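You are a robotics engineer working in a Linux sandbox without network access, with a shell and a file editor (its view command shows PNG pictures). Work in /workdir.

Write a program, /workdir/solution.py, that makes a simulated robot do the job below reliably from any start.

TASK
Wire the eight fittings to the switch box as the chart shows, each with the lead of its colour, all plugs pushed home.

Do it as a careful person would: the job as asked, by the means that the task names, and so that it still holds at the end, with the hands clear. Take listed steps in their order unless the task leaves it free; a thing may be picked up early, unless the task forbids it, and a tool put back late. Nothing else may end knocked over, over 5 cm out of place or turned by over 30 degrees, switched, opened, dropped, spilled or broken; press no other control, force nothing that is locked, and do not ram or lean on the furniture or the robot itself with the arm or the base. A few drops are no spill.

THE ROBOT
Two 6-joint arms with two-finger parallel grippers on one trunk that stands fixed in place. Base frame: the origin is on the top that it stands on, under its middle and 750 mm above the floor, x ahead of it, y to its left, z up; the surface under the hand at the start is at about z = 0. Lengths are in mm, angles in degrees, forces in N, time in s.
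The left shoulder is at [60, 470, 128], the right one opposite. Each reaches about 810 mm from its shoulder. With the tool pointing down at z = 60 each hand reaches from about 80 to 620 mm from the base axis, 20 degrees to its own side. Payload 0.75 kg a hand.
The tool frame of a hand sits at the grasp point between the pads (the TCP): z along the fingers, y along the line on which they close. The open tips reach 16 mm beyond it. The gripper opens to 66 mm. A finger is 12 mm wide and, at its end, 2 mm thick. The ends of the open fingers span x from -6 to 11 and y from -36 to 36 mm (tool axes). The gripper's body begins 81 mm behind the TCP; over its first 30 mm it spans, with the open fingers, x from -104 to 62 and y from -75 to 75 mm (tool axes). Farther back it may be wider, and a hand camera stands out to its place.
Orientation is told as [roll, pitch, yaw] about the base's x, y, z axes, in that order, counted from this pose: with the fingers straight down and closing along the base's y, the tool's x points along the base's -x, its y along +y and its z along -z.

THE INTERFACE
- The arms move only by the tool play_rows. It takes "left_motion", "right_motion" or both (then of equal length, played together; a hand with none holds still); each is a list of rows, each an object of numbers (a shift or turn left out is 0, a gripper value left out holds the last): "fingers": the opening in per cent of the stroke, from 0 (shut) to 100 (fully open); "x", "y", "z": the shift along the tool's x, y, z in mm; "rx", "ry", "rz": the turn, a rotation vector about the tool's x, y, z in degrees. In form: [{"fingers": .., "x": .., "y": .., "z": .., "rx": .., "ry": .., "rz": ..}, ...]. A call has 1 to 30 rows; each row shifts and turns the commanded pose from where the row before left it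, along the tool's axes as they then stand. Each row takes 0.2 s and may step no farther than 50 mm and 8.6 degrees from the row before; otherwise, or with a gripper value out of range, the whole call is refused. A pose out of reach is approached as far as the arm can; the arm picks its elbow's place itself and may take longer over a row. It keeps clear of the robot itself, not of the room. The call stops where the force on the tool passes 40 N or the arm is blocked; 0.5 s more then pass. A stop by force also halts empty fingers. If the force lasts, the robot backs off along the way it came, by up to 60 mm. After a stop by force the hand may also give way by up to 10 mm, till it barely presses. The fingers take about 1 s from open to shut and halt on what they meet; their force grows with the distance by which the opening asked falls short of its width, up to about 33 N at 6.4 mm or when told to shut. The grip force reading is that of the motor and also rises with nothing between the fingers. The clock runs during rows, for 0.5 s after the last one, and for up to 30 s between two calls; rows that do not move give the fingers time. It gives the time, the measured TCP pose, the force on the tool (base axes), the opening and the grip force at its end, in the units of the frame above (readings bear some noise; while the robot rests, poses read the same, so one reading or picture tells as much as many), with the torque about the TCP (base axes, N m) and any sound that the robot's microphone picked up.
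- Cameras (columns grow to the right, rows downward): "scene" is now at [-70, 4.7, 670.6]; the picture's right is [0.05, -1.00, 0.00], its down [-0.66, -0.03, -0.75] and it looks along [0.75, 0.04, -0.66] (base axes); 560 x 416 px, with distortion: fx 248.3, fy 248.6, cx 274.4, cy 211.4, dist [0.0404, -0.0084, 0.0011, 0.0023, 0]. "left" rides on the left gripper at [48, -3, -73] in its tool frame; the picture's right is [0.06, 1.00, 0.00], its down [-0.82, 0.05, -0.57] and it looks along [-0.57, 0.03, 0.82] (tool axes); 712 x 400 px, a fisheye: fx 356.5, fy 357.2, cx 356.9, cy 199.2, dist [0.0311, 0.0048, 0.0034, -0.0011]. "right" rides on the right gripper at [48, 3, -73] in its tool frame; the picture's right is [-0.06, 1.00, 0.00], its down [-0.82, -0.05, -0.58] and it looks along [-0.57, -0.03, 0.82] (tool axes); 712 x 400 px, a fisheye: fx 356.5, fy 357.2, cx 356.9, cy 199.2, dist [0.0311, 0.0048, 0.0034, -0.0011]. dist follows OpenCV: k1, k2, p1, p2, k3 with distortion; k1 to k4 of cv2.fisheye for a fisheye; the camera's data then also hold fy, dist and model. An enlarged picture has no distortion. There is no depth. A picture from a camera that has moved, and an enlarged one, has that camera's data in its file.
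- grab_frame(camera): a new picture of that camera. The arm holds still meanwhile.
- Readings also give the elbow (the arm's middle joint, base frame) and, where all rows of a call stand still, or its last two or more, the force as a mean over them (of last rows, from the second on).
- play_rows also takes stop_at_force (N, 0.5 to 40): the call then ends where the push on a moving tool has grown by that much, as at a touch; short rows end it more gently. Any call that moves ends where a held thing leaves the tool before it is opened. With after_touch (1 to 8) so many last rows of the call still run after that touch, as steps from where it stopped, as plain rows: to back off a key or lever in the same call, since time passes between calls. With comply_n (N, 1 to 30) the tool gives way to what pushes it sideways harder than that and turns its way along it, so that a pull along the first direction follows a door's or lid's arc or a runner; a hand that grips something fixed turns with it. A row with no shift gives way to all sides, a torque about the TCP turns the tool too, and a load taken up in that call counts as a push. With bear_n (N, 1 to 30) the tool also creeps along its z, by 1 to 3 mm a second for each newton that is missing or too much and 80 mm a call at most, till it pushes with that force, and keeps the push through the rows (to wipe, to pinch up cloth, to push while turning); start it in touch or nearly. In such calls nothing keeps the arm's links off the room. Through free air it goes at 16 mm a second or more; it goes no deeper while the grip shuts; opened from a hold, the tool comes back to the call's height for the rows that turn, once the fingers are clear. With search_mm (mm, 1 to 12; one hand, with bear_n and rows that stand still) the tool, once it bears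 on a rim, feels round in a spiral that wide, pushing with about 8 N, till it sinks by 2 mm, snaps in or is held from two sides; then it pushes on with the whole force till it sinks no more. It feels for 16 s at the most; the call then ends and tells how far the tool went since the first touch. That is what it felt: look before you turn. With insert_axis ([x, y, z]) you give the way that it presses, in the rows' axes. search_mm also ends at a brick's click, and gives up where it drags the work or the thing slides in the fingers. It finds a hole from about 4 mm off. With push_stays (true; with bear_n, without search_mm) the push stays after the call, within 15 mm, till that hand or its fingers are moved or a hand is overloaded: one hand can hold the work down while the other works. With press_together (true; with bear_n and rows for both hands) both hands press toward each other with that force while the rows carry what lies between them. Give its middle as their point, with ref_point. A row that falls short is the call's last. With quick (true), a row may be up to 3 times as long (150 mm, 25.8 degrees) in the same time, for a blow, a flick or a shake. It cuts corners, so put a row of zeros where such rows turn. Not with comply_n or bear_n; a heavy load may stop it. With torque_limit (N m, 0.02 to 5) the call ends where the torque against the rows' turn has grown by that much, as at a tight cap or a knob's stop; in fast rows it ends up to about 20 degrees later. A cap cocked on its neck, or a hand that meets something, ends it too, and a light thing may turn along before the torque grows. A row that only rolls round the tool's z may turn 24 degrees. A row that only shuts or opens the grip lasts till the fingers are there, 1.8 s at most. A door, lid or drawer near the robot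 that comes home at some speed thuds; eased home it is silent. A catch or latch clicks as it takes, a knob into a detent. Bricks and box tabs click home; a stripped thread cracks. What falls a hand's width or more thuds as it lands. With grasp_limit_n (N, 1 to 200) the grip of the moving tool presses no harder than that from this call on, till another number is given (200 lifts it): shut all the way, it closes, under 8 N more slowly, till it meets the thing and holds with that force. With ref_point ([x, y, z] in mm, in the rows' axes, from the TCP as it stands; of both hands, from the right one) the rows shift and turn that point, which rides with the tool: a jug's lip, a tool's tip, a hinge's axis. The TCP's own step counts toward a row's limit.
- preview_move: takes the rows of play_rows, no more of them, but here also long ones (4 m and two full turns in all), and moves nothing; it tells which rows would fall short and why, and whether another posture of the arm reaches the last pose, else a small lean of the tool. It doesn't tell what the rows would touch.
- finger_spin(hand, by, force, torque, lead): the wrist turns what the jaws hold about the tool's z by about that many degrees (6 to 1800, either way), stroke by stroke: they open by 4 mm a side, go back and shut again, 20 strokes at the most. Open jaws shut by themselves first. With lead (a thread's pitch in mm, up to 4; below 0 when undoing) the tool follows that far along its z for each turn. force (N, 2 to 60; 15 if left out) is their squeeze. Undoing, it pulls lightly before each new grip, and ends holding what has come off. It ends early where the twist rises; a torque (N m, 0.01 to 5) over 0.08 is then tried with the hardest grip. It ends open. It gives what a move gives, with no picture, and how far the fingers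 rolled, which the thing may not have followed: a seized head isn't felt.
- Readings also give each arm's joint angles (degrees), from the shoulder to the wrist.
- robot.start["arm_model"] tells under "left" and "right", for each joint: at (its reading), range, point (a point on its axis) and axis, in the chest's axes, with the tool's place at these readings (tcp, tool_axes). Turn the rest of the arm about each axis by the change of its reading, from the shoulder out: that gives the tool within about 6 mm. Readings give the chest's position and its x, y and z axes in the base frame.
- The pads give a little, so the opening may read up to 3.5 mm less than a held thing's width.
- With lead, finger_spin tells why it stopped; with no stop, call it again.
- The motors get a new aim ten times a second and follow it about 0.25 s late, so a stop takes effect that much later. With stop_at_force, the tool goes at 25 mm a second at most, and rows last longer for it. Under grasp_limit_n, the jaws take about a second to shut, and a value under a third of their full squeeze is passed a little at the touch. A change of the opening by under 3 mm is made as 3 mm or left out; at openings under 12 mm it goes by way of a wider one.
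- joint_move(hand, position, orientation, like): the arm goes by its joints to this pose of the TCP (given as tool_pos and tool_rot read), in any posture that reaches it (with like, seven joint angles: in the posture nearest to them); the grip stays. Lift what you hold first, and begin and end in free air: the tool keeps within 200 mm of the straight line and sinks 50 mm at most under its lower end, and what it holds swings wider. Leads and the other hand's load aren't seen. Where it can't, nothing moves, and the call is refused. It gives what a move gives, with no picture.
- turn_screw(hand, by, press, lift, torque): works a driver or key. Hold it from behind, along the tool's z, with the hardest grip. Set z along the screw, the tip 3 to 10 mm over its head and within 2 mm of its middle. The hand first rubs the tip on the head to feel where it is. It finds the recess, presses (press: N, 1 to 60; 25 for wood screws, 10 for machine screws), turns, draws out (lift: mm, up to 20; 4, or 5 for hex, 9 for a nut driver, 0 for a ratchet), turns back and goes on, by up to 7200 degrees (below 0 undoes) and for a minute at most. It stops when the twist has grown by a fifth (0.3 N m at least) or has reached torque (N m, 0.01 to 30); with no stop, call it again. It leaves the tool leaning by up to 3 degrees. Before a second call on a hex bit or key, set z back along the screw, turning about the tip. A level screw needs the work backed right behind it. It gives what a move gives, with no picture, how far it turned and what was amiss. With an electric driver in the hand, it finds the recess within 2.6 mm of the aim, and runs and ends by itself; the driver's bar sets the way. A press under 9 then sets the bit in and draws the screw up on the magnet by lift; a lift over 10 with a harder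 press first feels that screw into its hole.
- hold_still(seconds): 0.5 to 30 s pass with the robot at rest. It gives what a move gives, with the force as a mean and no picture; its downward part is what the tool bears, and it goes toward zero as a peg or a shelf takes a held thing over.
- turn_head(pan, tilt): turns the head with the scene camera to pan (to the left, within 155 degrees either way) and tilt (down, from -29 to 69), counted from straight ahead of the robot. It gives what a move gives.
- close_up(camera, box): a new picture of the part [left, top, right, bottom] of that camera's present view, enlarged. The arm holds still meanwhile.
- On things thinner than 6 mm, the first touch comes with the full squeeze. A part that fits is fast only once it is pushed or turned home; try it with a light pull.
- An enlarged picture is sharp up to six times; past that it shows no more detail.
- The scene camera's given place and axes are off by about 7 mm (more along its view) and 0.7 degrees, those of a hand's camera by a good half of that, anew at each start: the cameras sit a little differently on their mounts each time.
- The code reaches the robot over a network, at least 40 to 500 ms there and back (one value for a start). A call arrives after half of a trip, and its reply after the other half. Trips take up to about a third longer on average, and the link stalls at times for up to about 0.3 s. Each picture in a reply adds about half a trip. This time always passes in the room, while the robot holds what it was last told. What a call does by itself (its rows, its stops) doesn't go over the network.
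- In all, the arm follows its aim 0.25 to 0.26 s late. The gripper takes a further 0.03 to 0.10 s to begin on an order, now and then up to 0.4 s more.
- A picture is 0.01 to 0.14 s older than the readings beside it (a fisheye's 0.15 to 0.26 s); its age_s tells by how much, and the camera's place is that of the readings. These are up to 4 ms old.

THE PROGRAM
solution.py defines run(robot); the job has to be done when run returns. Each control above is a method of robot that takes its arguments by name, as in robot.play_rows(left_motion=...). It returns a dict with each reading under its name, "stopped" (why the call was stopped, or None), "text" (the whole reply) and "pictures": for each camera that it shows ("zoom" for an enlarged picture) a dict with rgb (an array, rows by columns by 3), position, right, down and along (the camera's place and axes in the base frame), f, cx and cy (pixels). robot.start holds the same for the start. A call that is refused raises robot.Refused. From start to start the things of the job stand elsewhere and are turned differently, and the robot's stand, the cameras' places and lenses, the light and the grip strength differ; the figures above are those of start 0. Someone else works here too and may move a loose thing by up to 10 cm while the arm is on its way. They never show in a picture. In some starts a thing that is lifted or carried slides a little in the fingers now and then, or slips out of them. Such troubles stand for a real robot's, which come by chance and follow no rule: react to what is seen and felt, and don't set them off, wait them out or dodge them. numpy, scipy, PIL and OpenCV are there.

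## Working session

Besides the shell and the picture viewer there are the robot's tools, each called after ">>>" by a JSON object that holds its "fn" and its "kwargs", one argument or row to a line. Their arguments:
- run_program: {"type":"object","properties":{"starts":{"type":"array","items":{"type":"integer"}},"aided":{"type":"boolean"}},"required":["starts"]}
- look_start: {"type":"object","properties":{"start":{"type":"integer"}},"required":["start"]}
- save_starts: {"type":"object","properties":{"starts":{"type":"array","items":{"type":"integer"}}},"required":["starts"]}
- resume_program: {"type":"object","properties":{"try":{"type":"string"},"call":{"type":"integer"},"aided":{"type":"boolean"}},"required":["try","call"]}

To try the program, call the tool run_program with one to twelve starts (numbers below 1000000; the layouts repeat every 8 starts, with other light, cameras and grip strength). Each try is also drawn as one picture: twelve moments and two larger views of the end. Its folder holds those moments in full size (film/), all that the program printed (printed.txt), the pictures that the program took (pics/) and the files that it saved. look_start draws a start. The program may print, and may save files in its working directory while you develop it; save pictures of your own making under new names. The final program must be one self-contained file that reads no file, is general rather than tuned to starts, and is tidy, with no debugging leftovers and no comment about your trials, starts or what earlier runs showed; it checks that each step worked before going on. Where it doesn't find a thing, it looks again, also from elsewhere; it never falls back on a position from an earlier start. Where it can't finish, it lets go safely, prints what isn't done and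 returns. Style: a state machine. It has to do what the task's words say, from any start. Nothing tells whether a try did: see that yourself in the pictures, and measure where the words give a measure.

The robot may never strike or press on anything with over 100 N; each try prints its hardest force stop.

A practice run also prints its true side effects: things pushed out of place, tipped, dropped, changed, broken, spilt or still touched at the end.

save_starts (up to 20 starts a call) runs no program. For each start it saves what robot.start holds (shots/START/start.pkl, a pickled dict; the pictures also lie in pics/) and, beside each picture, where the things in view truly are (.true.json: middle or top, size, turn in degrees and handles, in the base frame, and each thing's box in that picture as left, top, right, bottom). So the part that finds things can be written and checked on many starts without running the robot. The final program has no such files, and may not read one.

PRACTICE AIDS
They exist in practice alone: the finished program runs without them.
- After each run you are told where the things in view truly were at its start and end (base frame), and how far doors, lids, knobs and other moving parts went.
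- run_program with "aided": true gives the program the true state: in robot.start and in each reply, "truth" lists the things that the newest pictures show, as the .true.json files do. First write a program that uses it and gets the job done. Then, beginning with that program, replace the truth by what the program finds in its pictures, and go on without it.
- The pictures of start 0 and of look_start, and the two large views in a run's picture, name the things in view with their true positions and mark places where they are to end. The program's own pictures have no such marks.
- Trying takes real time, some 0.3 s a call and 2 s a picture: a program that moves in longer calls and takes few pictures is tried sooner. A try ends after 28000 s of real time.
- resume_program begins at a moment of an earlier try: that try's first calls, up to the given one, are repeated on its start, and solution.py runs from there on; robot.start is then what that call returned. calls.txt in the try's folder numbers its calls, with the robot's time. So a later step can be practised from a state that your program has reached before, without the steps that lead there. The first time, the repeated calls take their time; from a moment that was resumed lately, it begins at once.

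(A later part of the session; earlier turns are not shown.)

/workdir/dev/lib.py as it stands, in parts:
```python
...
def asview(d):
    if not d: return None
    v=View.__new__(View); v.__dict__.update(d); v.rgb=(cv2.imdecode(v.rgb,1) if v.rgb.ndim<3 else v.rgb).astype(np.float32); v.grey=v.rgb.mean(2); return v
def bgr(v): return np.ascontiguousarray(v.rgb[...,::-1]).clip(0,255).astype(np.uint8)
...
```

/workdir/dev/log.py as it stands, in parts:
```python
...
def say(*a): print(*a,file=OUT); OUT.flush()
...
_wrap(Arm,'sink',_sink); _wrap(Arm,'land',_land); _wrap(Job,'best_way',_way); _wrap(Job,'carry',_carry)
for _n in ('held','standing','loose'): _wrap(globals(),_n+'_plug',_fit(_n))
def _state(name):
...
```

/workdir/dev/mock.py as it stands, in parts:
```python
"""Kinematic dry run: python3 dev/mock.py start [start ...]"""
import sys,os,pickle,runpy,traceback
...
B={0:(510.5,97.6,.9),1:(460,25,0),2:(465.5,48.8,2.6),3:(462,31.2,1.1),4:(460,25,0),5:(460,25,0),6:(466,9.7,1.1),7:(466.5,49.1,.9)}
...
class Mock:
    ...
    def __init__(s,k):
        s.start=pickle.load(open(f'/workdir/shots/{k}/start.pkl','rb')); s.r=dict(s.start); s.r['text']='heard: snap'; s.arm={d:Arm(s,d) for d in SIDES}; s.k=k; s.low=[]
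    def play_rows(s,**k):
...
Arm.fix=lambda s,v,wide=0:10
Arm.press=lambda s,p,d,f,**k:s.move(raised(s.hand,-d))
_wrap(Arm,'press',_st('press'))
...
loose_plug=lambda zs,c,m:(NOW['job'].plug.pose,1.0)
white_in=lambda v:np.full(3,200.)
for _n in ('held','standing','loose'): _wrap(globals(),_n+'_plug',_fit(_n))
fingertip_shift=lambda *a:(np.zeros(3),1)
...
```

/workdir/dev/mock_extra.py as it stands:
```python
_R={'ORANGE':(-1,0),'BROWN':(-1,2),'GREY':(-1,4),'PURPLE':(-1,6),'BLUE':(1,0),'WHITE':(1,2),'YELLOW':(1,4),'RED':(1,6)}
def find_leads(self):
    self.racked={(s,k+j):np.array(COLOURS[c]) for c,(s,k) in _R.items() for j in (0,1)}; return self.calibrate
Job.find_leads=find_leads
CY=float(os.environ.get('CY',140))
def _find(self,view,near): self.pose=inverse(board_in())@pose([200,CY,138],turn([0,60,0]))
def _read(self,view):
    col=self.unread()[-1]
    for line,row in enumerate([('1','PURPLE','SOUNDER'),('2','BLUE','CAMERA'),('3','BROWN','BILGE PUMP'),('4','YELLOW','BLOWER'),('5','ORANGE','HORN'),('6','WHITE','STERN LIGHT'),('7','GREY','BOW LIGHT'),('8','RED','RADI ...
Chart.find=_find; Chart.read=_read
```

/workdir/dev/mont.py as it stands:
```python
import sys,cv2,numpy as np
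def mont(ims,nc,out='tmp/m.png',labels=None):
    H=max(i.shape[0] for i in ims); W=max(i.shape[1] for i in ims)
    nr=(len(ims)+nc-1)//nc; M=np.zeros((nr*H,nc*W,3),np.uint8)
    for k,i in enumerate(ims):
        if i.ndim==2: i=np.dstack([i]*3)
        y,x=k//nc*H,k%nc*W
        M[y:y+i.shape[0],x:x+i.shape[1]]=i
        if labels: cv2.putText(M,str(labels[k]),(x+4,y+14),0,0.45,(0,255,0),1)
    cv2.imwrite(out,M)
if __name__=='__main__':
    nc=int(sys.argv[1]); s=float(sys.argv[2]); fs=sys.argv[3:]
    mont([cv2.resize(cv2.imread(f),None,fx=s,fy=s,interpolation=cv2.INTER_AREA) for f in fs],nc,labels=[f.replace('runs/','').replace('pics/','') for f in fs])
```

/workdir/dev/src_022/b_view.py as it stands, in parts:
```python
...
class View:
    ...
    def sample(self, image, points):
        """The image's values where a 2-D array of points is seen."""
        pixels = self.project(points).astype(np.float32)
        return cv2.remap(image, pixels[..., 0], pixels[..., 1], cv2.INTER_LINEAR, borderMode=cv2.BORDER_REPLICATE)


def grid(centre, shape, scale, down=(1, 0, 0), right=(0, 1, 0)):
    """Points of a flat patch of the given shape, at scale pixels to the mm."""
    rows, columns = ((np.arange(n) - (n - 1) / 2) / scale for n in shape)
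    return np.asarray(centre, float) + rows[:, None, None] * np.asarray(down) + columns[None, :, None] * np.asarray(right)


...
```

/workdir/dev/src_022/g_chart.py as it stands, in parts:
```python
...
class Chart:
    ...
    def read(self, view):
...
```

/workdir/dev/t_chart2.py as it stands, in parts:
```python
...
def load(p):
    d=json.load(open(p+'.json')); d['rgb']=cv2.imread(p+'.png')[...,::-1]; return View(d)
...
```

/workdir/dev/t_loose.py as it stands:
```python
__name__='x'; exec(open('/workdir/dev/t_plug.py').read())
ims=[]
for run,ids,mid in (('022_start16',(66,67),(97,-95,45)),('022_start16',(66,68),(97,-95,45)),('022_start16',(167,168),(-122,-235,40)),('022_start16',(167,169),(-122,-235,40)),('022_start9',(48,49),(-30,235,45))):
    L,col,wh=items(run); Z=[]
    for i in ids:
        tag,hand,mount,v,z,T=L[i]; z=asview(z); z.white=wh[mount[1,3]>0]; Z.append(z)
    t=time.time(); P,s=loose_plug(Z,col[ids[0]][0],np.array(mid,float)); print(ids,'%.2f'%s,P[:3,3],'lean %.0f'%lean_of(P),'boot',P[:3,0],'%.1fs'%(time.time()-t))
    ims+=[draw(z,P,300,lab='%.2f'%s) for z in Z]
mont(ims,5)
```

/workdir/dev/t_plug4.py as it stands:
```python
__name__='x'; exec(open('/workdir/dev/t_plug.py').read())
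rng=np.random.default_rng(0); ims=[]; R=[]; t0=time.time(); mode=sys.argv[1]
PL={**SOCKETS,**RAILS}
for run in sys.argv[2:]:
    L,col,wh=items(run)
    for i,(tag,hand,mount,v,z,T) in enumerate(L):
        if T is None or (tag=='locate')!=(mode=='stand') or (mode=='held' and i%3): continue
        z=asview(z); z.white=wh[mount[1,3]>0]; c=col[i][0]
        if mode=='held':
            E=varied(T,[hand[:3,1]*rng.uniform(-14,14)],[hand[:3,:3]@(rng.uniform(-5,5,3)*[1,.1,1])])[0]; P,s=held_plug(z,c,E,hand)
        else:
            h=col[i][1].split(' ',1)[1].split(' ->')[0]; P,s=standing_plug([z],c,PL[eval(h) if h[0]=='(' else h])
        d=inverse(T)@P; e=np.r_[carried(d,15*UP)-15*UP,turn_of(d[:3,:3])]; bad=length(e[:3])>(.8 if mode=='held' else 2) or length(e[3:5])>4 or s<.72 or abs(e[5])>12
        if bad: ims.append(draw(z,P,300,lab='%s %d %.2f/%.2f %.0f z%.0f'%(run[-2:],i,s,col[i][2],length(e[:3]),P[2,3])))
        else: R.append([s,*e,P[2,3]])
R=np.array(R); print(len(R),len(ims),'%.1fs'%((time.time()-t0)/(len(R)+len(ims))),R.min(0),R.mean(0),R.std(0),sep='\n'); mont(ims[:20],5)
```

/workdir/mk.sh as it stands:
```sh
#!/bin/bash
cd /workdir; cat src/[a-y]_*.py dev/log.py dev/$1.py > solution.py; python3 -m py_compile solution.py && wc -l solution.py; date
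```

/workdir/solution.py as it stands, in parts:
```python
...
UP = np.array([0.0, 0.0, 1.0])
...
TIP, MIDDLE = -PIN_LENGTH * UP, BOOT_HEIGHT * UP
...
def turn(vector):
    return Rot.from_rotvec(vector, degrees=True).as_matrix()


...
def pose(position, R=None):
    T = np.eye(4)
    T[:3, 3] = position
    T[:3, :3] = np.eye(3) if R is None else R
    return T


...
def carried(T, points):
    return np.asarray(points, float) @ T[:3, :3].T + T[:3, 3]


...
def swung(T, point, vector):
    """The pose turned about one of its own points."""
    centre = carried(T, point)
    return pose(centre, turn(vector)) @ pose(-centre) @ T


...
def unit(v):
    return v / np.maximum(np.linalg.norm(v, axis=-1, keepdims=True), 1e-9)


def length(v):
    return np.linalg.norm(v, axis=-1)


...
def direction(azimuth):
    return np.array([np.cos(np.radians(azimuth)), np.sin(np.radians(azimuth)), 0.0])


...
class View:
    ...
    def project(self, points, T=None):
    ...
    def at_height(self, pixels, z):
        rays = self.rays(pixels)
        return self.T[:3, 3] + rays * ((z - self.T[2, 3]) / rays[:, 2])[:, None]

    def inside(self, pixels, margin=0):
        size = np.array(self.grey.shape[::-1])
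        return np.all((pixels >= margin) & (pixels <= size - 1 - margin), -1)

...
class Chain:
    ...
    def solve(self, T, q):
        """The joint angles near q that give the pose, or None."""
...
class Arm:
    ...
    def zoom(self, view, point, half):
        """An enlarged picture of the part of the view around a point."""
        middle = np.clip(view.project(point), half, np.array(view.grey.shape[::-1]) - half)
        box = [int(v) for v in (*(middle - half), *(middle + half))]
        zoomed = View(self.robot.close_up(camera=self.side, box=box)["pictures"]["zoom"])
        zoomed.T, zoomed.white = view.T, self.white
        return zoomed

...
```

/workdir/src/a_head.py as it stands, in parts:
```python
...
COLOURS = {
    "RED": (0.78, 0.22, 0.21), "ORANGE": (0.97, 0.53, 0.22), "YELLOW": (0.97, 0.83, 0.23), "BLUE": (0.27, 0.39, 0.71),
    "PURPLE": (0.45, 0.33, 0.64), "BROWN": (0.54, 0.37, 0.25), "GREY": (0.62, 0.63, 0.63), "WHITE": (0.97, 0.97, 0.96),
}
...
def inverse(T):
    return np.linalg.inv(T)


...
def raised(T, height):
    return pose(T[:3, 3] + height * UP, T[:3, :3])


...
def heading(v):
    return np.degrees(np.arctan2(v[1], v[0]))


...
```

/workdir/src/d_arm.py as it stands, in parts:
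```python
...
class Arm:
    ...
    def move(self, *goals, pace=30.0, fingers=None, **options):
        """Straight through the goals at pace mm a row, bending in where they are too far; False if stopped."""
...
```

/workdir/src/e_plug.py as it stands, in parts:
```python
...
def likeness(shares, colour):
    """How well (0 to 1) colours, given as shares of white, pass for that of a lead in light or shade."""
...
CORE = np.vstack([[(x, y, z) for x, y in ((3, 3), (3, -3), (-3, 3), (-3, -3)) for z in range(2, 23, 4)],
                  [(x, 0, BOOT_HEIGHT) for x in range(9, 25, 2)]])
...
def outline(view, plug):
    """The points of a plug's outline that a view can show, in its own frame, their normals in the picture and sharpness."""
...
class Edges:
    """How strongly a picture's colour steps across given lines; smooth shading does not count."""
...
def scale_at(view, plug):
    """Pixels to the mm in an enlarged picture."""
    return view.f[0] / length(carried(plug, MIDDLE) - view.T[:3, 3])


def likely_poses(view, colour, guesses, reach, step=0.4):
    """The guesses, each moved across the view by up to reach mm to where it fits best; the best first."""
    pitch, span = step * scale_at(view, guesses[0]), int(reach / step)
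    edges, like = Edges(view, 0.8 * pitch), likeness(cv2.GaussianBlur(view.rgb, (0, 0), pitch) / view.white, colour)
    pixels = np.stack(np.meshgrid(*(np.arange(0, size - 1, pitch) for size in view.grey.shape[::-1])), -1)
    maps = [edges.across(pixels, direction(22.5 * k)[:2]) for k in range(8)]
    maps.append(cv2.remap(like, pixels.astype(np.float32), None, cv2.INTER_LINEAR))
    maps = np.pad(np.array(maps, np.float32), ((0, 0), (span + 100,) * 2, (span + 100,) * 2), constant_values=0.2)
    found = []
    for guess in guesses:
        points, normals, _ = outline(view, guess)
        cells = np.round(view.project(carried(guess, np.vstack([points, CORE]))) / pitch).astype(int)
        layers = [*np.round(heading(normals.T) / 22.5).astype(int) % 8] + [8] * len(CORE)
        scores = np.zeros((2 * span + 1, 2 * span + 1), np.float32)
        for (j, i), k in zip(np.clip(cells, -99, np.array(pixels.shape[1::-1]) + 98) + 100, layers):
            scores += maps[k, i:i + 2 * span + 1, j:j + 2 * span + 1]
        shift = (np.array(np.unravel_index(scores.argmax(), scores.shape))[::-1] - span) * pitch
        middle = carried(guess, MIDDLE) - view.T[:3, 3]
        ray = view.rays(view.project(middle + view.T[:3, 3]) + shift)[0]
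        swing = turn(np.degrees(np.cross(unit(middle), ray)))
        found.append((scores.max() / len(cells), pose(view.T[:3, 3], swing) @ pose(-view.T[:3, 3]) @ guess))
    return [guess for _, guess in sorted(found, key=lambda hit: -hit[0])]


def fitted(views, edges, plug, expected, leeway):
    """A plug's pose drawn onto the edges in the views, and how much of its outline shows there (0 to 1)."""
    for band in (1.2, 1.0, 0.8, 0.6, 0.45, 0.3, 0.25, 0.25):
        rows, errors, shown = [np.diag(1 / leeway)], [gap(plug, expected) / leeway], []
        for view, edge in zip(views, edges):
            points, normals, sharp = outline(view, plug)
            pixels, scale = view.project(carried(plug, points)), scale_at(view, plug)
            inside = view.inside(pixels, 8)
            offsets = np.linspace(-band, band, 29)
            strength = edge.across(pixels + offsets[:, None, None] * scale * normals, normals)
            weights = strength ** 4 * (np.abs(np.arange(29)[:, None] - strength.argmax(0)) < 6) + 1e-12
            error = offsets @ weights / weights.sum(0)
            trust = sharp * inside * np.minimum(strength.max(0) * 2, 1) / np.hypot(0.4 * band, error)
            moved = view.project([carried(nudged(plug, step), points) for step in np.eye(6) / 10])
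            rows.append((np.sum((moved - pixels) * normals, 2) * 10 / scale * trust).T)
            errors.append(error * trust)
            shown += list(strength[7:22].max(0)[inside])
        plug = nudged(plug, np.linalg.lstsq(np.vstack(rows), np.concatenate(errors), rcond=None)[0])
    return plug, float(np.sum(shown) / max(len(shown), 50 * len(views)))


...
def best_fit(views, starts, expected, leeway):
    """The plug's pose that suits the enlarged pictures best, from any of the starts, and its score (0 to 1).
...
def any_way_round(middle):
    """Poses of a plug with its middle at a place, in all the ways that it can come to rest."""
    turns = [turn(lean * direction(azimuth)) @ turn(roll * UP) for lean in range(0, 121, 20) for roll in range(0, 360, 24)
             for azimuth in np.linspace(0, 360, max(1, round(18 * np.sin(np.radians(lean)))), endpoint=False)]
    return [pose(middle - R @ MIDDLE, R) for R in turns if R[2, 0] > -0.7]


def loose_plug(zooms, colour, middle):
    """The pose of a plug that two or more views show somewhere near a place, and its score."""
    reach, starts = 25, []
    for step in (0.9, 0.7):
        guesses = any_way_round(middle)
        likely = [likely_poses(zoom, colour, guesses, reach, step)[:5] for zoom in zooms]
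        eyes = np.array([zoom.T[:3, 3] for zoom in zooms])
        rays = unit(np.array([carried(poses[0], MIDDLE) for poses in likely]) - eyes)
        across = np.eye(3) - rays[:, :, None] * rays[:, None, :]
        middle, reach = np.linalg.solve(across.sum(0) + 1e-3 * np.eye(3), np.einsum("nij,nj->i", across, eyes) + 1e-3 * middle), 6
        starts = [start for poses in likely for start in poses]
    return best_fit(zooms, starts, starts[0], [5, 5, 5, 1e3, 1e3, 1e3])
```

```bash
cd /workdir; python3 - <<'E'
p='dev/mock.py'; s=open(p).read()
s=s.replace("s.r['text']='heard: snap'","s.r['text']=''").replace("white_in=lambda v:np.full(3,200.)","white_in=lambda v:np.full(3,200.)\ntop_colour=lambda v,P:np.array(COLOURS[NOW['job'].plug.colour])*200")
s=s.replace("Arm.press=lambda s,p,d,f,**k:s.move(raised(s.hand,-d))","def _press(s,p,d,f): s.move(raised(s.hand,-d)); s.reply['text']='snap'\nArm.press=_press")
open(p,'w').write(s)
p='dev/log.py'; s=open(p).read()
s=s.replace("for _n in ('held','standing','loose')","def _ord(r,j): B=inverse(j.arm.base); C=B@j.arm.chart.pose; say('    board',B[:3,3],'%.1f'%heading(B[:3,0]),'chart',C[:3,3],'%.1f'%(heading(C[:3,1])-90))\n_wrap(Job,'order_leads',_ord)\nfor _n in ('held','standing','loose')")
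open(p,'w').write(s)
E
./mk.sh x6; python3 dev/mock.py 0; python3 dev/brief.py tmp | tail -9
```

```text
1576 solution.py
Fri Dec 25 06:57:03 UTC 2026
start 0
  time 647.0 low {'grasp': 36, 'lift': 36, 'carry': 38}
335.8 BROWN (-1, 2)  3 R #80 1.00 z24 l0 b-15 c4.7 t-40 e-80 k0.7 P0 z41.5 P0 z36.5 z36.5
371.0 GREY (-1, 4)  BOW LIGHT R #88 1.00 z24 l0 b-90 c0.3 t-10 e-94 k0.8 P0 z41.5 P0 z36.5 z36.5
403.6 GREY BOW LIGHT  7 L #95 1.00 z36 l0 b-94 c13.4 t-45 P0 e-91 k0.8 P0 z41.5 P0 z36.5 z36.5
441.4 GREY (-1, 5)  BOW LIGHT R #102 1.00 z24 l0 b-15 c5.2 t-15 e-58/-90 k0.8 P0 z41.5 P0 z36.5 z36.5
479.6 ORANGE (-1, 1)  HORN R #110 1.00 z24 l0 b-90 c1.0 t-20 e-118 k0.8 P0 z41.5 P0 z36.5 z36.5
507.8 ORANGE (-1, 0)  5 R #117 1.00 z24 l0 b-15 c6.2 t-45 e-113 k0.7 P0 z41.5 P0 z36.5 z36.5
543.4 PURPLE (-1, 6)  SOUNDER R #125 1.00 z24 l0 b-90 c4.5 t-35 e-82/-66 k0.8 P0 z41.5 P0 z36.5 z36.5
572.0 PURPLE (-1, 7)  1 R #132 1.00 z24 l0 b-165 c2.9 t-30 e-91 k0.8 P0 z41.5 P0 z36.5 z36.5
inspect 36.5 36.5 36.5 36.5 36.5 36.5 36.5 36.5 36.5 36.5 36.5 36.5 36.5 36.5 36.5 36.5 end 642.8
```

>>> {"fn": "run_program", "kwargs": {
  "starts": [24,17,11,12]
}}

```text
start 24: the program ran to its end; ended at 1269 s after 951 calls; force stops 0; side effects: none; picture: runs/023_start24/film.png
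truly, at the start (base frame, mm): grey lead middle [551.0, -233.0, 21.0]; grey plug middle [567.0, -143.0, 31.0], turned -89.0 degrees; grey plug middle [532.0, -144.0, 31.0], turned -89.0 degrees; orange lead middle [412.0, -235.0, 21.0]; orange plug middle [427.0, -146.0, 31.0], turned -89.0 degrees; orange plug middle [392.0, -146.0, 31.0], turned -89.0 degrees; purple lead middle [621.0, -232.0, 21.0]; purple plug middle [637.0, -142.0, 31.0], turned -89.0 degrees; purple plug middle [602.0, -143.0, 31.0], turned -89.0 degrees; brown lead middle [481.0, -234.0, 21.0]; brown plug middle [497.0, -144.0, 31.0], turned -89.0 degrees; brown plug middle [462.0, -145.0, 31.0], turned -89.0 degrees; white lead middle [470.0, 428.0, 21.0]; white plug middle [489.0, 339.0, 31.0], turned 91.0 degrees; white plug middle [454.0, 338.0, 31.0], turned 91.0 degrees; red lead middle [610.0, 430.0, 21.0]
truly, at the end (base frame, mm): grey lead middle [486.0, -22.0, 45.0]; grey plug middle [399.0, -11.0, 44.0], turned -93.0 degrees; grey plug middle [601.0, 66.0, 43.0], turned -92.0 degrees; orange lead middle [519.0, -38.0, 43.0]; orange plug middle [467.0, -9.0, 43.0], turned -115.0 degrees; orange plug middle [539.0, 66.0, 44.0], turned -111.0 degrees; purple lead middle [473.0, -40.0, 49.0]; purple plug middle [421.0, 63.0, 43.0], turned -88.0 degrees; purple plug middle [540.0, -9.0, 43.0], turned -84.0 degrees; brown lead middle [509.0, -47.0, 40.0]; brown plug middle [605.0, -6.0, 44.0], turned -131.0 degrees; brown plug middle [482.0, 64.0, 43.0], turned -81.0 degrees; white lead middle [459.0, 242.0, 40.0]; white plug middle [537.0, 129.0, 44.0], turned 117.0 degrees; white plug middle [394.0, 201.0, 43.0], turned 110.0 degrees; red lead middle [532.0, 246.0, 47.0]

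start 17: the program ran to its end; ended at 1015 s after 735 calls; force stops 0; side effects: none; picture: runs/023_start17/film.png
truly, at the start (base frame, mm): grey lead middle [495.0, -306.0, 21.0]; grey plug middle [512.0, -217.0, 31.0], turned -90.0 degrees; grey plug middle [478.0, -217.0, 31.0], turned -90.0 degrees; orange lead middle [355.0, -306.0, 21.0]; orange plug middle [372.0, -217.0, 31.0], turned -90.0 degrees; orange plug middle [338.0, -217.0, 31.0], turned -90.0 degrees; purple lead middle [565.0, -306.0, 21.0]; purple plug middle [582.0, -217.0, 31.0], turned -90.0 degrees; purple plug middle [548.0, -217.0, 31.0], turned -90.0 degrees; brown lead middle [425.0, -306.0, 21.0]; brown plug middle [442.0, -217.0, 31.0], turned -90.0 degrees; brown plug middle [408.0, -217.0, 31.0], turned -90.0 degrees; white lead middle [425.0, 356.0, 21.0]; white plug middle [443.0, 267.0, 31.0], turned 90.0 degrees; white plug middle [407.0, 267.0, 31.0], turned 90.0 degrees; red lead middle [565.0, 356.0, 21.0]
truly, at the end (base frame, mm): grey lead middle [455.0, -116.0, 43.0]; grey plug middle [549.0, -7.0, 43.0], turned -96.0 degrees; grey plug middle [346.0, -81.0, 43.0], turned -95.0 degrees; orange lead middle [465.0, -110.0, 43.0]; orange plug middle [414.0, -81.0, 44.0], turned -117.0 degrees; orange plug middle [487.0, -7.0, 43.0], turned -113.0 degrees; purple lead middle [416.0, -112.0, 50.0]; purple plug middle [370.0, -7.0, 43.0], turned -88.0 degrees; purple plug middle [489.0, -81.0, 44.0], turned -71.0 degrees; brown lead middle [477.0, -123.0, 45.0]; brown plug middle [557.0, -81.0, 44.0], turned -93.0 degrees; brown plug middle [431.0, -7.0, 43.0], turned -80.0 degrees; white lead middle [412.0, 172.0, 40.0]; white plug middle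 [487.0, 57.0, 43.0], turned 112.0 degrees; white plug middle [345.0, 131.0, 43.0], turned 109.0 degrees; red lead middle [483.0, 174.0, 47.0]

start 11: the program ran to its end; ended at 927 s after 692 calls; force stops 0; side effects: none; picture: runs/023_start11/film.png
truly, at the start (base frame, mm): grey lead middle [503.0, -299.0, 21.0]; grey plug middle [519.0, -209.0, 31.0], turned -89.0 degrees; grey plug middle [484.0, -210.0, 31.0], turned -89.0 degrees; orange lead middle [363.0, -301.0, 21.0]; orange plug middle [379.0, -212.0, 31.0], turned -89.0 degrees; orange plug middle [344.0, -212.0, 31.0], turned -89.0 degrees; purple lead middle [573.0, -298.0, 21.0]; purple plug middle [589.0, -208.0, 31.0], turned -89.0 degrees; purple plug middle [554.0, -209.0, 31.0], turned -89.0 degrees; brown lead middle [433.0, -300.0, 21.0]; brown plug middle [449.0, -211.0, 31.0], turned -89.0 degrees; brown plug middle [414.0, -211.0, 31.0], turned -89.0 degrees; white lead middle [421.0, 362.0, 21.0]; white plug middle [440.0, 272.0, 31.0], turned 91.0 degrees; white plug middle [405.0, 272.0, 31.0], turned 91.0 degrees; red lead middle [561.0, 364.0, 21.0]
truly, at the end (base frame, mm): grey lead middle [460.0, -110.0, 44.0]; grey plug middle [552.0, 1.0, 43.0], turned -95.0 degrees; grey plug middle [351.0, -77.0, 44.0], turned -93.0 degrees; orange lead middle [469.0, -104.0, 44.0]; orange plug middle [418.0, -75.0, 44.0], turned -116.0 degrees; orange plug middle [490.0, 0.0, 43.0], turned -112.0 degrees; purple lead middle [415.0, -106.0, 48.0]; purple plug middle [373.0, -2.0, 44.0], turned -88.0 degrees; purple plug middle [492.0, -74.0, 44.0], turned -81.0 degrees; brown lead middle [486.0, -116.0, 46.0]; brown plug middle [562.0, -72.0, 44.0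], turned -84.0 degrees; brown plug middle [434.0, -2.0, 43.0], turned -80.0 degrees; white lead middle [411.0, 177.0, 41.0]; white plug middle [489.0, 64.0, 43.0], turned 113.0 degrees; white plug middle [345.0, 135.0, 44.0], turned 111.0 degrees; red lead middle [483.0, 180.0, 47.0]

start 12: the program ran to its end; ended at 1164 s after 729 calls; force stops 0; side effects: none; picture: runs/023_start12/film.png
truly, at the start (base frame, mm): grey lead middle [495.0, -306.0, 21.0]; grey plug middle [512.0, -217.0, 31.0], turned -90.0 degrees; grey plug middle [478.0, -217.0, 31.0], turned -90.0 degrees; orange lead middle [355.0, -306.0, 21.0]; orange plug middle [372.0, -217.0, 31.0], turned -90.0 degrees; orange plug middle [338.0, -217.0, 31.0], turned -90.0 degrees; purple lead middle [565.0, -306.0, 21.0]; purple plug middle [582.0, -217.0, 31.0], turned -90.0 degrees; purple plug middle [548.0, -217.0, 31.0], turned -90.0 degrees; brown lead middle [425.0, -306.0, 21.0]; brown plug middle [442.0, -217.0, 31.0], turned -90.0 degrees; brown plug middle [408.0, -217.0, 31.0], turned -90.0 degrees; white lead middle [425.0, 356.0, 21.0]; white plug middle [443.0, 267.0, 31.0], turned 90.0 degrees; white plug middle [407.0, 267.0, 31.0], turned 90.0 degrees; red lead middle [565.0, 356.0, 21.0]
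truly, at the end (base frame, mm): grey lead middle [456.0, -117.0, 43.0]; grey plug middle [549.0, -7.0, 43.0], turned -96.0 degrees; grey plug middle [347.0, -81.0, 44.0], turned -93.0 degrees; orange lead middle [464.0, -110.0, 43.0]; orange plug middle [414.0, -80.0, 44.0], turned -119.0 degrees; orange plug middle [487.0, -7.0, 43.0], turned -114.0 degrees; purple lead middle [416.0, -113.0, 46.0]; purple plug middle [370.0, -8.0, 43.0], turned -89.0 degrees; purple plug middle [489.0, -81.0, 43.0], turned -71.0 degrees; brown lead middle [482.0, -123.0, 47.0]; brown plug middle [558.0, -81.0, 44.0], turned -81.0 degrees; brown plug middle [431.0, -7.0, 44.0], turned -81.0 degrees; white lead middle [412.0, 172.0, 40.0]; white plug middle [487.0, 57.0, 44.0], turned 113.0 degrees; white plug middle [345.0, 131.0, 43.0], turned 109.0 degrees; red lead middle [484.0, 173.0, 47.0]
```

```bash
cd /workdir; python3 dev/brief.py runs/023_start* | cut -c1-400; cat runs/023_start*/printed.txt; grep -h "  board" runs/023_start*/log.txt
```

```text
== runs/023_start11
62.9 WHITE (1, 2)  STERN LIGHT L #13 0.97 z26 l1 b90 c0.0 t0 e110 k0.5 P12 z41.2 * P18 z36.6 z37.5
103.7 WHITE (1, 3)  6 L #20 0.95 z26 l13 b162 #21 0.86 z26 l13 b162 c0.6 t-15 e111 k0.1 P11 z40.8 * P16 z36.3 z36.7
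154.1 YELLOW (1, 5)  BLOWER L #29 0.98 z26 l0 b90 c2.1 t-20 e86/66 k0.4 P9 z42.0 * P16 z36.5 z36.4
193.2 YELLOW (1, 4)  4 L #36 0.96 z27 l17 b15 #37 0.93 z27 l17 b16 c0.7 t-5 (#39 carry moved 1mm 7deg) e78 k2.2 k0.7 P13 z40.6/l3 * P16 z36.6/l3 z36.4/l3
254.4 BLUE (1, 1)  CAMERA L #46 0.96 z25 l0 b90 c0.0 t0 (#47 lift moved 3mm 8deg) e62 k0.7 P12 z40.9 * P16 z36.4 z39.5
292.6 BLUE CAMERA  CAMERA L #53 0.95 z37 l1 b63
296.2 BLUE (1, 0)  2 L #54 0.93 z25 l0 b17 c0.2 t0 e86 k0.6 P10 z41.4 * P16 z36.2 z36.8
341.8 RED (1, 6)  RADIO L #62 0.92 z25 l0 b90 c0.0 t0 e110 k0.1 P11 z41.4 * P18 z36.1 z36.7
381.8 RED (1, 7)  8 L #69 0.82 z25 l1 b166 c2.3 t-25 e107 k0.3 P8 z42.1 P15 * P14 z36.4 z36.4
443.1 BROWN (-1, 3)  BILGE PUMP R #77 0.91 z24 l0 b-90 c3.5 t-30 e-82/-66 k1.1 P11 z41.6/l3 * P16 z36.5/l3 z36.5/l3
485.7 BROWN (-1, 2)  3 R #84 0.92 z26 l11 b-13 #85 0.64 z24 l11 b-12 c1.1 t-15 e-80 k0.4 P11 z41.5 * P15 z36.2 z36.2
537.9 GREY (-1, 4)  BOW LIGHT R #93 0.94 z25 l0 b-90 c0.0 t0 e-94 k0.3 P9 z41.4 * P15 z35.9 z36.8
577.3 GREY (-1, 5)  7 R #100 0.87 z25 l1 b-170 c4.5 t-40 e-94 k0.7 P11 z41.3 * P15 z36.2 z36.2
628.7 ORANGE (-1, 1)  HORN R #108 0.97 z25 l0 b-90 c0.0 t0 e-118 k2.7 k1.0 P9 z41.0/l4 (#114 enter moved 1mm 8deg) P19 P21 P21 z41.7/l7 (#115 seat moved 4mm 4deg) P-0 e-118 k1.0 P11 z41.1/l3 P19 * P18 z36.4/l3 z35.5/l3
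716.0 ORANGE (-1, 0)  5 R #121 0.87 z26 l3 b-24 c1.7 t-25 e-113 k0.2 P9 z41.5 * P15 z36.3 z36.4
759.8 PURPLE (-1, 6)  SOUNDER R #129 0.96 z24 l0 b-90 c0.9 t-15 e-82/-66 k0.5 P12 z40.5 * P20 z36.7/l3 z36.7/l3
805.4 PURPLE (-1, 7)  1 R #136 0.96 z25 l1 b-163 c0.6 t-15 e-88 k2.5 k0.2 P8 z41.7 * P15 z35.9 z36.4
911.5 WHITE STERN LIGHT  STERN LIGHT L #160 0.94 z38 l1 b111
inspect 35.8 37.6 36.4 36.8 36.5 36.7 36.5(#152 0.79) 36.6 36.7 37.2 37.0 37.3 37.0 37.7 37.0 37.2 36.9 end 921.7
== runs/023_start12
77.7 WHITE (1, 2)  STERN LIGHT L #13 0.96 z25 l0 b90 c0.0 t0 e110 k0.6 P9 z41.8 * P15 z36.1 z37.2
122.9 WHITE (1, 3)  6 L #20 0.95 z26 l13 b162 #21 0.82 z26 l14 b162 c0.6 t-15 e111 k1.4 k1.7 k0.7 P8 z41.5 * P13 z36.7/l3 z36.6/l3
219.2 YELLOW (1, 5)  BLOWER L #33 0.96 z25 l0 b90 c1.8 t-20 e86/66 k0.7 P13 z40.8 * P17 z36.4 z36.4
271.3 YELLOW (1, 4)  4 L #40 0.97 z26 l16 b17 #41 0.95 z26 l16 b17 c0.6 t-5 e78 k0.8 P10 z40.8 * P15 z36.3 z36.4
332.5 BLUE (1, 1)  CAMERA L #49 0.97 z25 l0 b91 c0.0 t0 e62 k0.7 P8 z41.5 * P9 z36.4 z36.2
381.9 BLUE (1, 0)  2 L #56 0.91 z25 l0 b17 c0.2 t0 e86 k0.4 P8 z41.7 * P15 z36.0 z36.8
439.4 RED (1, 6)  RADIO L #64 0.93 z25 l0 b90 c0.0 t0 e110 k0.6 P9 z41.6 * P16 z36.1 z36.2
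487.1 RED (1, 7)  8 L #71 0.87 z25 l1 b163 c1.8 t-25 e107 k1.7 k0.4 P10 z41.4 * P16 z36.4 z36.5
560.6 BROWN (-1, 3)  BILGE PUMP R #80 0.90 z24 l0 b-90 c3.2 t-30 e-82/-66 k1.6 k0.2 P10 z41.6 P17 * P20 z36.3 z36.2
629.9 BROWN (-1, 2)  3 R #89 0.86 z26 l10 b-11 #90 0.83 z26 l10 b-11 c1.1 t-15 e-80 k0.4 P10 z41.7 * P14 z36.4 z36.3
699.9 GREY (-1, 4)  BOW LIGHT R #98 0.91 z26 l1 b-88 c0.0 t0 e-94 k0.3 P10 z41.7 * P16 z36.3 z37.2
749.9 GREY (-1, 5)  7 R #105 0.82 z25 l1 b-170 c4.3 t-35 e-94 k0.3 P10 z41.3 * P14 z36.2 z36.5
810.2 ORANGE (-1, 1)  HORN R #113 0.95 z25 l1 b-90 c0.0 t0 e-118 k1.1 P14 z41.4/l5 e-118 k0.4 P8 z42.2 * P10 z36.6 z37.0
878.2 ORANGE (-1, 0)  5 R #123 0.87 z26 l1 b-25 c1.6 t-25 e-113 k1.4 k0.7 P9 z41.5 * P16 z36.4 z36.2
938.6 PURPLE (-1, 6)  SOUNDER R #132 0.93 z25 l0 b-89 c0.8 t-15 e-70 k0.7 P9 z42.0 * P14 z36.3 z36.3
983.8 PURPLE (-1, 7)  1 R #139 0.91 z25 l2 b-163 c0.6 t-15 e-88 k0.3 P8 z41.0 * P15 z36.0 z36.1
1048.5 ORANGE HORN  HORN R #149 0.96 z38 l1 b-118 c0.0 t0 !! 1064.6 None ['heard: pop'] P-2 e-118 k0.6 P11 z41.2/l3 * P18 z36.5/l3 z36.9
inspect 36.8 37.7 36.3 37.4 36.8 36.8 36.7 36.8 36.5 36.6 37.0 37.1 37.2 37.0 37.4 36.8 36.9 36.9 end 1158.5
== runs/023_start17
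66.7 WHITE (1, 2)  STERN LIGHT L #12 0.97 z25 l0 b90 c0.0 t0 e110 k0.5 P11 z41.4 * P16 z36.3 z37.7
109.6 WHITE (1, 3)  6 L #19 0.93 z26 l14 b153 #20 0.86 z26 l14 b153 c0.6 t-15 e111 k0.0 P12 z41.0 * P17 z36.4 z36.6
163.4 YELLOW (1, 5)  BLOWER L #28 0.96 z27 l0 b90 c2.2 t-20 e98/66 k0.3 P11 z41.3 * P16 z36.4 z36.6
208.7 YELLOW (1, 4)  4 L #35 0.98 z26 l17 b20 #36 0.83 z26 l16 b20 c0.6 t-5 e78 k0.4 P15 z40.6 * P17 z36.4 z36.8
269.2 BLUE (1, 1)  CAMERA L #44 0.95 z25 l0 b90 c0.0 t0 e62 k0.9 P11 z40.8 * P17 z36.4 z36.9
308.9 BLUE (1, 0)  2 L #51 0.93 z25 l0 b15 c0.3 t0 e86 k1.1 P10 z41.7/l3 * P17 z36.5/l3 z36.8
359.3 RED (1, 6)  RADIO L #59 0.92 z24 l0 b90 c0.0 t0 e110 k0.2 P9 z41.5 * P14 z36.0 z36.3
399.4 RED (1, 7)  8 L #66 0.89 z24 l0 b165 c2.4 t-30 e104 k1.6 k0.1 P7 z42.1 P14 P12 * P17 z36.4 z36.7/l3
476.0 BROWN (-1, 3)  BILGE PUMP R #75 0.90 z25 l0 b-90 c3.0 t-25 e-82/-66 k2.1 k1.6 k0.5 P6 z43.1/l4 P12 P16 P19 z41.7/l4 P-1 e-94/-66 k1.0 P9 z41.5 P14 * P15 z36.4 z36.2
582.2 BROWN (-1, 2)  3 R #88 0.95 z26 l10 b-15 #89 0.88 z25 l10 b-15 c0.9 t-15 e-80 k0.3 P8 z41.7 * P13 z36.4 z36.2
636.7 GREY (-1, 4)  BOW LIGHT R #97 0.95 z25 l1 b-90 c0.0 t0 e-94 k1.3 k0.8 P10 z41.4 * P17 z36.3 z36.8
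689.9 GREY (-1, 5)  7 R #105 0.86 z25 l1 b-170 c3.6 t-35 e-94 k0.5 P12 z41.2 * P14 z36.2 z36.4
741.9 ORANGE (-1, 1)  HORN R #113 0.97 z25 l0 b-90 c0.0 t0 e-118 k0.9 P9 z41.7/l3 * P17 z36.6/l3 z37.0/l3
783.2 ORANGE (-1, 0)  5 R #120 0.67 z29 l16 b-19 #121 0.85 z27 l11 b-17 c1.4 t-20 e-113 k2.8 k0.4 P9 z41.6 P14 * P15 z36.6/l3 z36.5/l3
856.0 PURPLE (-1, 6)  SOUNDER R #131 0.95 z24 l0 b-90 c0.4 t-10 e-70 k0.8 P12 z40.6 * P16 z36.3 z36.6
902.7 PURPLE (-1, 7)  1 R #138 0.96 z25 l0 b-162 c0.3 t-10 e-88 k0.4 P11 z41.1 * P16 z36.0 z36.2
995.7 BLUE 2  2 L #158 0.98 z37 l0 b84
inspect 36.3 37.3 36.4 36.4 35.7 36.7 36.4 36.6 37.3 37.1 37.4 37.8 37.5 37.1 37.0 36.9 end 1009.5
== runs/023_start24
50.4 WHITE (1, 2)  STERN LIGHT L #12 0.98 z25 l0 b90 c0.0 t0 e110 k0.1 P10 z41.8 * P16 z36.6 z37.6
90.2 WHITE (1, 3)  6 L #19 0.95 z26 l13 b162 #20 0.85 z26 l14 b162 c0.5 t-10 e114 k0.9 P8 z40.7 * P16 z36.4 z36.8
140.4 YELLOW (1, 5)  BLOWER L #28 0.98 z25 l1 b90 c2.4 t-25 e86/66 k0.2 P10 z41.2 * P15 z36.3 z36.7
182.9 YELLOW (1, 4)  4 L #35 0.98 z26 l16 b16 #36 0.84 z26 l16 b17 c1.0 t0 e78 k1.8 k0.4 P12 z40.9 * P18 z36.3 z36.6
249.4 BLUE (1, 1)  CAMERA L #46 0.99 z25 l0 b90 c0.0 t0 e62 k0.1 P12 z41.1 * P17 z36.3 z37.1
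292.1 BLUE (1, 0)  2 L #53 0.93 z25 l0 b16 c0.7 t0 e86 k0.1 P7 z42.0 * P13 z36.4 z37.3
339.4 RED (1, 6)  RADIO L #61 0.94 z25 l0 b90 c0.0 t0 e110 k1.4 k0.2 P8 z41.8 * P14 z36.1 z36.5
388.2 RED (1, 7)  8 L #70 0.95 z25 l0 b163 c2.1 t-25 e104 k0.4 P11 z41.0 * P17 z36.6/l3 z36.9/l3
446.6 BROWN (-1, 3)  BILGE PUMP R #78 0.85 z24 l0 b-91 c14.9 t-45 e-130/-66 k0.4 P10 z41.4 * P15 z36.4 z36.4
494.8 BROWN (-1, 2)  3 R #85 0.87 z27 l16 b-17 #86 0.80 z27 l15 b-17 c5.0 t-40 e-80 k0.7 P9 z41.8 P14 * P16 z36.4 z36.3
549.4 GREY (-1, 4)  BOW LIGHT R #94 0.89 z24 l0 b-90 c0.5 t-10 e-94 k0.7 P15 z40.4 * P19 z36.1 z36.6
602.8 GREY BOW LIGHT  7 L #101 0.94 z36 l1 b-94 c5.1 t-35 P-9 !! 622.6 None ['heard: pop'] P-1 e-94 k0.3 P11 z41.3 * P16 z36.5 z33.5
658.9 GREY (-1, 5)  BOW LIGHT R #108 0.83 z24 l1 b164 c1.1 t-20 e-94 k0.2 P9 z41.8 * P15 z36.4 z36.7
710.5 ORANGE (-1, 1)  HORN R #116 0.91 z26 l0 b-83 c1.0 t-20 e-118 k0.2 P12 z40.9 * P16 z36.5/l3 z36.9/l3
751.3 ORANGE (-1, 0)  5 R #123 0.80 z25 l1 b-20 c7.6 t-45 e-113 k1.3 P14 z41.7/l6 e-113 k1.3 k2.6 k0.7 P8 z42.1 P15 * P18 z36.8 z36.5 (#135 release 0.69)
844.9 PURPLE (-1, 6)  SOUNDER R #137 0.95 z24 l1 b-90 c4.8 t-35 e-94/-66 k0.5 P9 z41.8 P16 P18 P21 z39.5 P-2 e-94/-66 k0.9 P9 z41.7 P17 P18 P21 z39.6 P-1 e-90/-66 RAIL(-1, 6) l0 z38.3 k1.1 z25.1
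952.2 PURPLE (-1, 6)  SOUNDER R #151 0.92 z25 l1 b-96 c4.8 t-35 e-94/-66 k0.5 P9 z41.7 P17 P17 P20 z39.9 P-2 e-94/-66 k1.4 k0.9 P10 z41.4 P18 P18 P20 z39.1 P-2 e-90/-66 RAIL(-1, 5) l0 z39.1 k1.5 z25.3
1059.9 PURPLE (-1, 5)  SOUNDER R #166 0.84 z28 l32 b-85 #167 0.75 z29 l33 b-84 c29.6 t-70 (#168 lift moved 2mm 8deg) e-90/-66 RAIL(-1, 4) l0 z40.4 k0.7 z24.9
1101.0 PURPLE (-1, 4)  SOUNDER R #172 0.91 z25 l6 b-51 c4.8 t-35 e-82/-66 k0.1 P7 z41.2 P15 P16 P17 z40.0 P-0 e-82/-66 k1.1 P13 z40.8 P17 * P16 z36.4 z35.0
1173.8 PURPLE (-1, 7)  1 R #183 0.95 z23 l0 b-161 c3.2 t-35 (#185 carry moved 1mm 7deg) e-88 k0.8 P9 z40.9 * P14 z36.1 z36.2
inspect 36.6 35.9 36.4 36.4 36.5 36.7 36.3 36.9 36.7 37.5 37.2 36.4 37.2 36.8 37.0 37.2 end 1264.3
    board [456.8  37.3   0.5] 1.7 chart [192.3  24.2 137.1] 5.2
    board [462.8  26.8   1. ] 0.3 chart [205.1  19.2 138.7] 3.9
    board [465.5  16.5   0.8] -0.9 chart [203.4 -69.3 137. ] -1.3
    board [506.6  96.1   0.8] 0.7 chart [220.9  49.3 140.1] -10.9
```

```bash
cd /workdir; python3 - <<'E'
exec(open('/workdir/dev/lib.py').read())
ims=[];labs=[]
L=pickle.load(open('runs/023_start24/log.pkl','rb'))
for i,(tag,hand,mount,v,z,T) in enumerate(L):
    if tag=='overview' and hand[1,3]<60 and i>80:
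        w=asview(v); ims.append(w.sample(w.rgb,grid([0,-130,36],(380,380),1.2))[...,::-1].clip(0,255).astype(np.uint8)); labs.append(str(i))
for i in (140,142,155,175,179):
    w=asview(L[i][4]); ims.append(cv2.resize(bgr(w),(380,380),interpolation=cv2.INTER_AREA)); labs.append(str(i)+L[i][0])
mont(ims,5,labels=labs)
E
```

```text
(no output)
```

View /workdir/tmp/m.png

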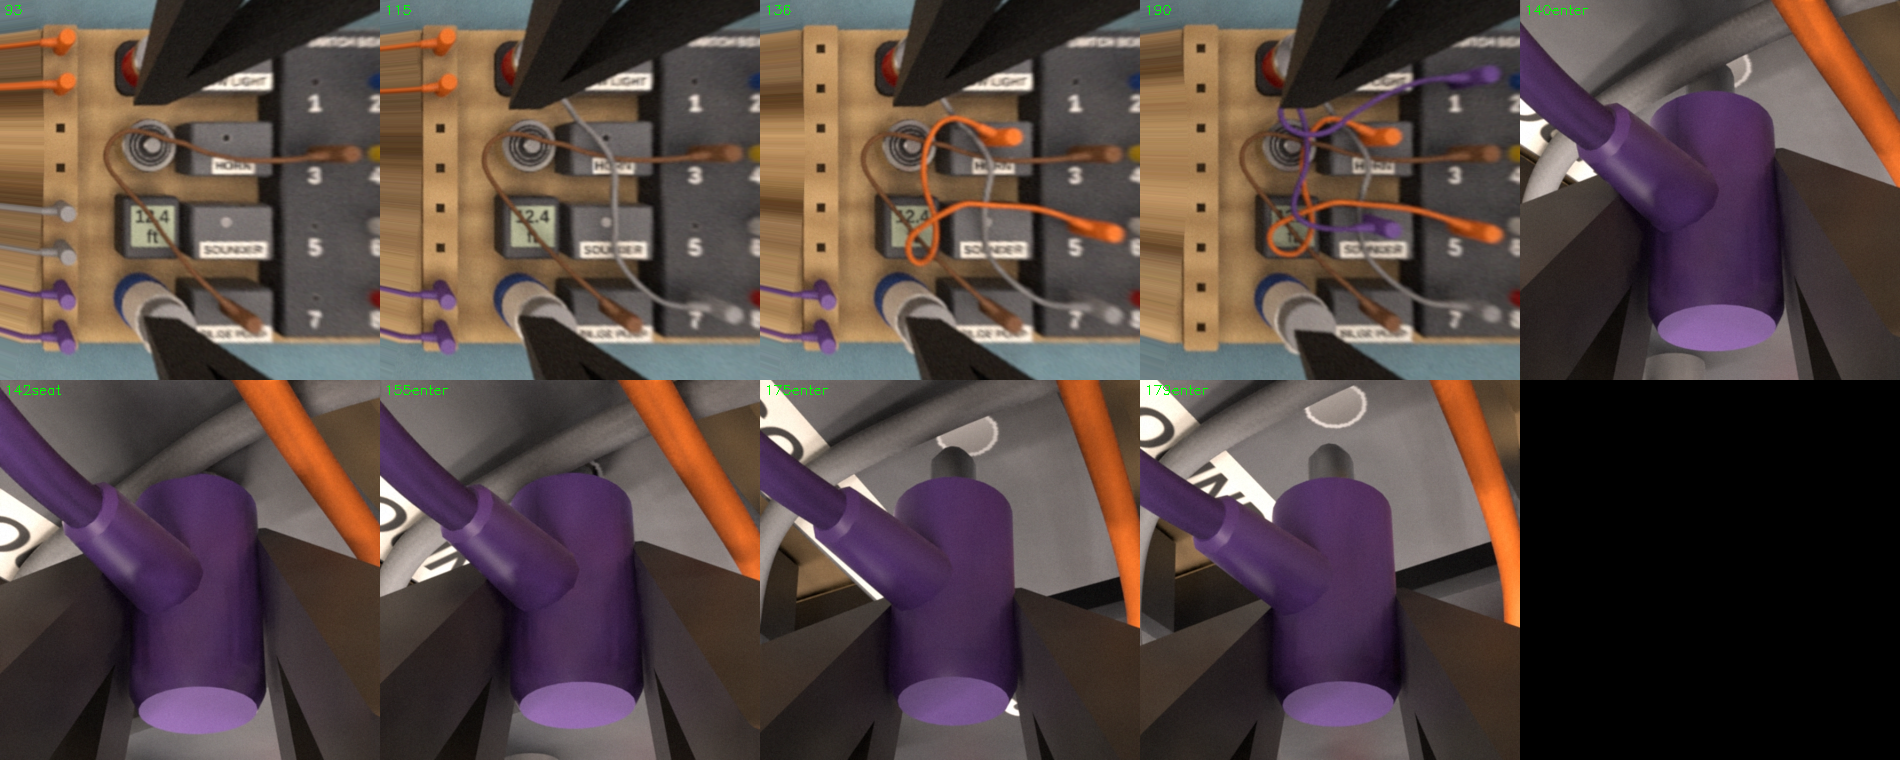

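```bash
cd /workdir; cp solution.py dev/sol_023.py; python3 - <<'E'
p='src/e_plug.py'; s=open(p).read()
a=s.index('def likely_poses('); b=s.index('def fitted(')
s=s[:a]+'''def matches(view, colour, guesses, reach, step):
    """The guesses, each moved across the view by up to reach mm to where it fits best, and their scores."""
    pitch, span = step * scale_at(view, guesses[0]), int(reach / step)
    edges, like = Edges(view, 0.8 * pitch), likeness(cv2.GaussianBlur(view.rgb, (0, 0), pitch) / view.white, colour)
    pixels = np.stack(np.meshgrid(*(np.arange(0, size - 1, pitch) for size in view.grey.shape[::-1])), -1)
    maps = [edges.across(pixels, direction(22.5 * k)[:2]) for k in range(8)]
    maps.append(cv2.remap(like, pixels.astype(np.float32), None, cv2.INTER_LINEAR))
    maps = np.pad(np.array(maps, np.float32), ((0, 0), (span + 100,) * 2, (span + 100,) * 2), constant_values=0.2)

    def mean_over(points, layers):
        cells = np.clip(np.round(view.project(points) / pitch).astype(int), -99, np.array(pixels.shape[1::-1]) + 98) + 100
        total = np.zeros((2 * span + 1, 2 * span + 1), np.float32)
        for (j, i), k in zip(cells, layers):
            total += maps[k, i:i + 2 * span + 1, j:j + 2 * span + 1]
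        return total / len(cells)

    poses, best, eye = [], [], view.T[:3, 3]
    for guess in guesses:
        points, normals, _ = outline(view, guess)
        scores = mean_over(carried(guess, points), np.round(heading(normals.T) / 22.5).astype(int) % 8)
        scores *= 0.5 + 0.5 * mean_over(carried(guess, CORE), [8] * len(CORE))
        shift = (np.array(np.unravel_index(scores.argmax(), scores.shape))[::-1] - span) * pitch
        middle = carried(guess, MIDDLE)
        swing = turn(np.degrees(np.cross(unit(middle - eye), view.rays(view.project(middle) + shift)[0])))
        poses.append(pose(eye, swing) @ pose(-eye) @ guess)
        best.append(scores.max())
    return np.array(poses), np.array(best)


def likely_poses(view, colour, guesses, reach, step=0.4):
    poses, scores = matches(view, colour, guesses, reach, step)
    return list(poses[np.argsort(-scores)])


'''+s[b:]
a=s.index('def loose_plug(')
s=s[:a]+'''def without(view, plugs):
    """The view with these plugs blotted out."""
    view = copy.copy(view)
    view.rgb = view.rgb.copy()
    for plug in plugs:
        ends = view.project(carried(plug, [4 * UP, 21 * UP]))
        if view.inside(ends, -100).all():
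            cv2.line(view.rgb, *ends.astype(int).tolist(), (0, 0, 0), int(14 * scale_at(view, plug)))
    return view


def sightings(zoom, colour, middle):
    """The places in a wide view where a loose plug may be, the likeliest first."""
    poses, scores = matches(zoom, colour, any_way_round(middle), 90, 1.2)
    places = []
    for k in np.argsort(-scores):
        place = zoom.at_height(zoom.project(carried(poses[k], MIDDLE)), middle[2])[0]
        if scores[k] > 0.33 and all(length(place - other) > 25 for other in places):
            places.append(place)
    return places


def loose_plug(zooms, colour, middle):
    """The pose of a plug that two or more views show somewhere near a place, and its score."""
    eyes = np.array([zoom.T[:3, 3] for zoom in zooms])[:, None]
    for reach in (28, 5):
        poses, scores = map(np.array, zip(*(matches(zoom, colour, any_way_round(middle), reach, 0.8) for zoom in zooms)))
        rays = unit(poses[..., :3, :] @ [*MIDDLE, 1] - eyes)
        across = np.eye(3) - rays[..., None] * rays[..., None, :]
        middles = np.linalg.solve(across.sum(0) + 1e-4 * np.eye(3), (across @ eyes[..., None]).sum(0))[..., 0]
        apart = length((across @ (middles - eyes)[..., None])[..., 0]).mean(0)
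        order = np.argsort(np.minimum(apart / 30, 0.3) - scores.mean(0))[:8]
        middle = np.clip(middles[order[0]], middle - 45, middle + 45)
    starts = [pose(middles[k] - poses[0, k, :3, :3] @ MIDDLE, poses[0, k, :3, :3]) for k in order]
    starts += [swung(start, MIDDLE, 180 * start[:3, 0]) for start in starts[:4]]
    return best_fit(zooms, starts, starts[0], [5, 5, 5, 1e3, 1e3, 1e3])
'''
open(p,'w').write(s)
E
python3 dev/t_loose.py; python3 dev/t_plug4.py held 023_start11 023_start24
```

```text
(66, 67) 0.68 [  59.8  -102.02   38.82] lean 85 boot [-0.05 -1.    0.02] 5.5s
(66, 68) 0.54 [  76.16 -116.11   28.83] lean 46 boot [ 0.58  0.56 -0.59] 5.8s
(167, 168) 0.87 [-136.35 -236.3    31.18] lean 61 boot [ 0.66 -0.62 -0.41] 5.5s
(167, 169) 0.80 [-136.19 -236.47   31.91] lean 61 boot [ 0.66 -0.62 -0.42] 5.6s
(48, 49) 0.35 [-40.59 230.31  45.33] lean 103 boot [-0.71  0.15  0.69] 5.6s
85
11
0.4s
[ 0.78 -0.62 -0.19 -0.59 -0.44 -0.48 -1.4  25.14]
[ 0.9  -0.03  0.   -0.02 -0.    0.05  0.   50.61]
[ 0.04  0.15  0.05  0.14  0.1   0.28  0.24 19.27]
```

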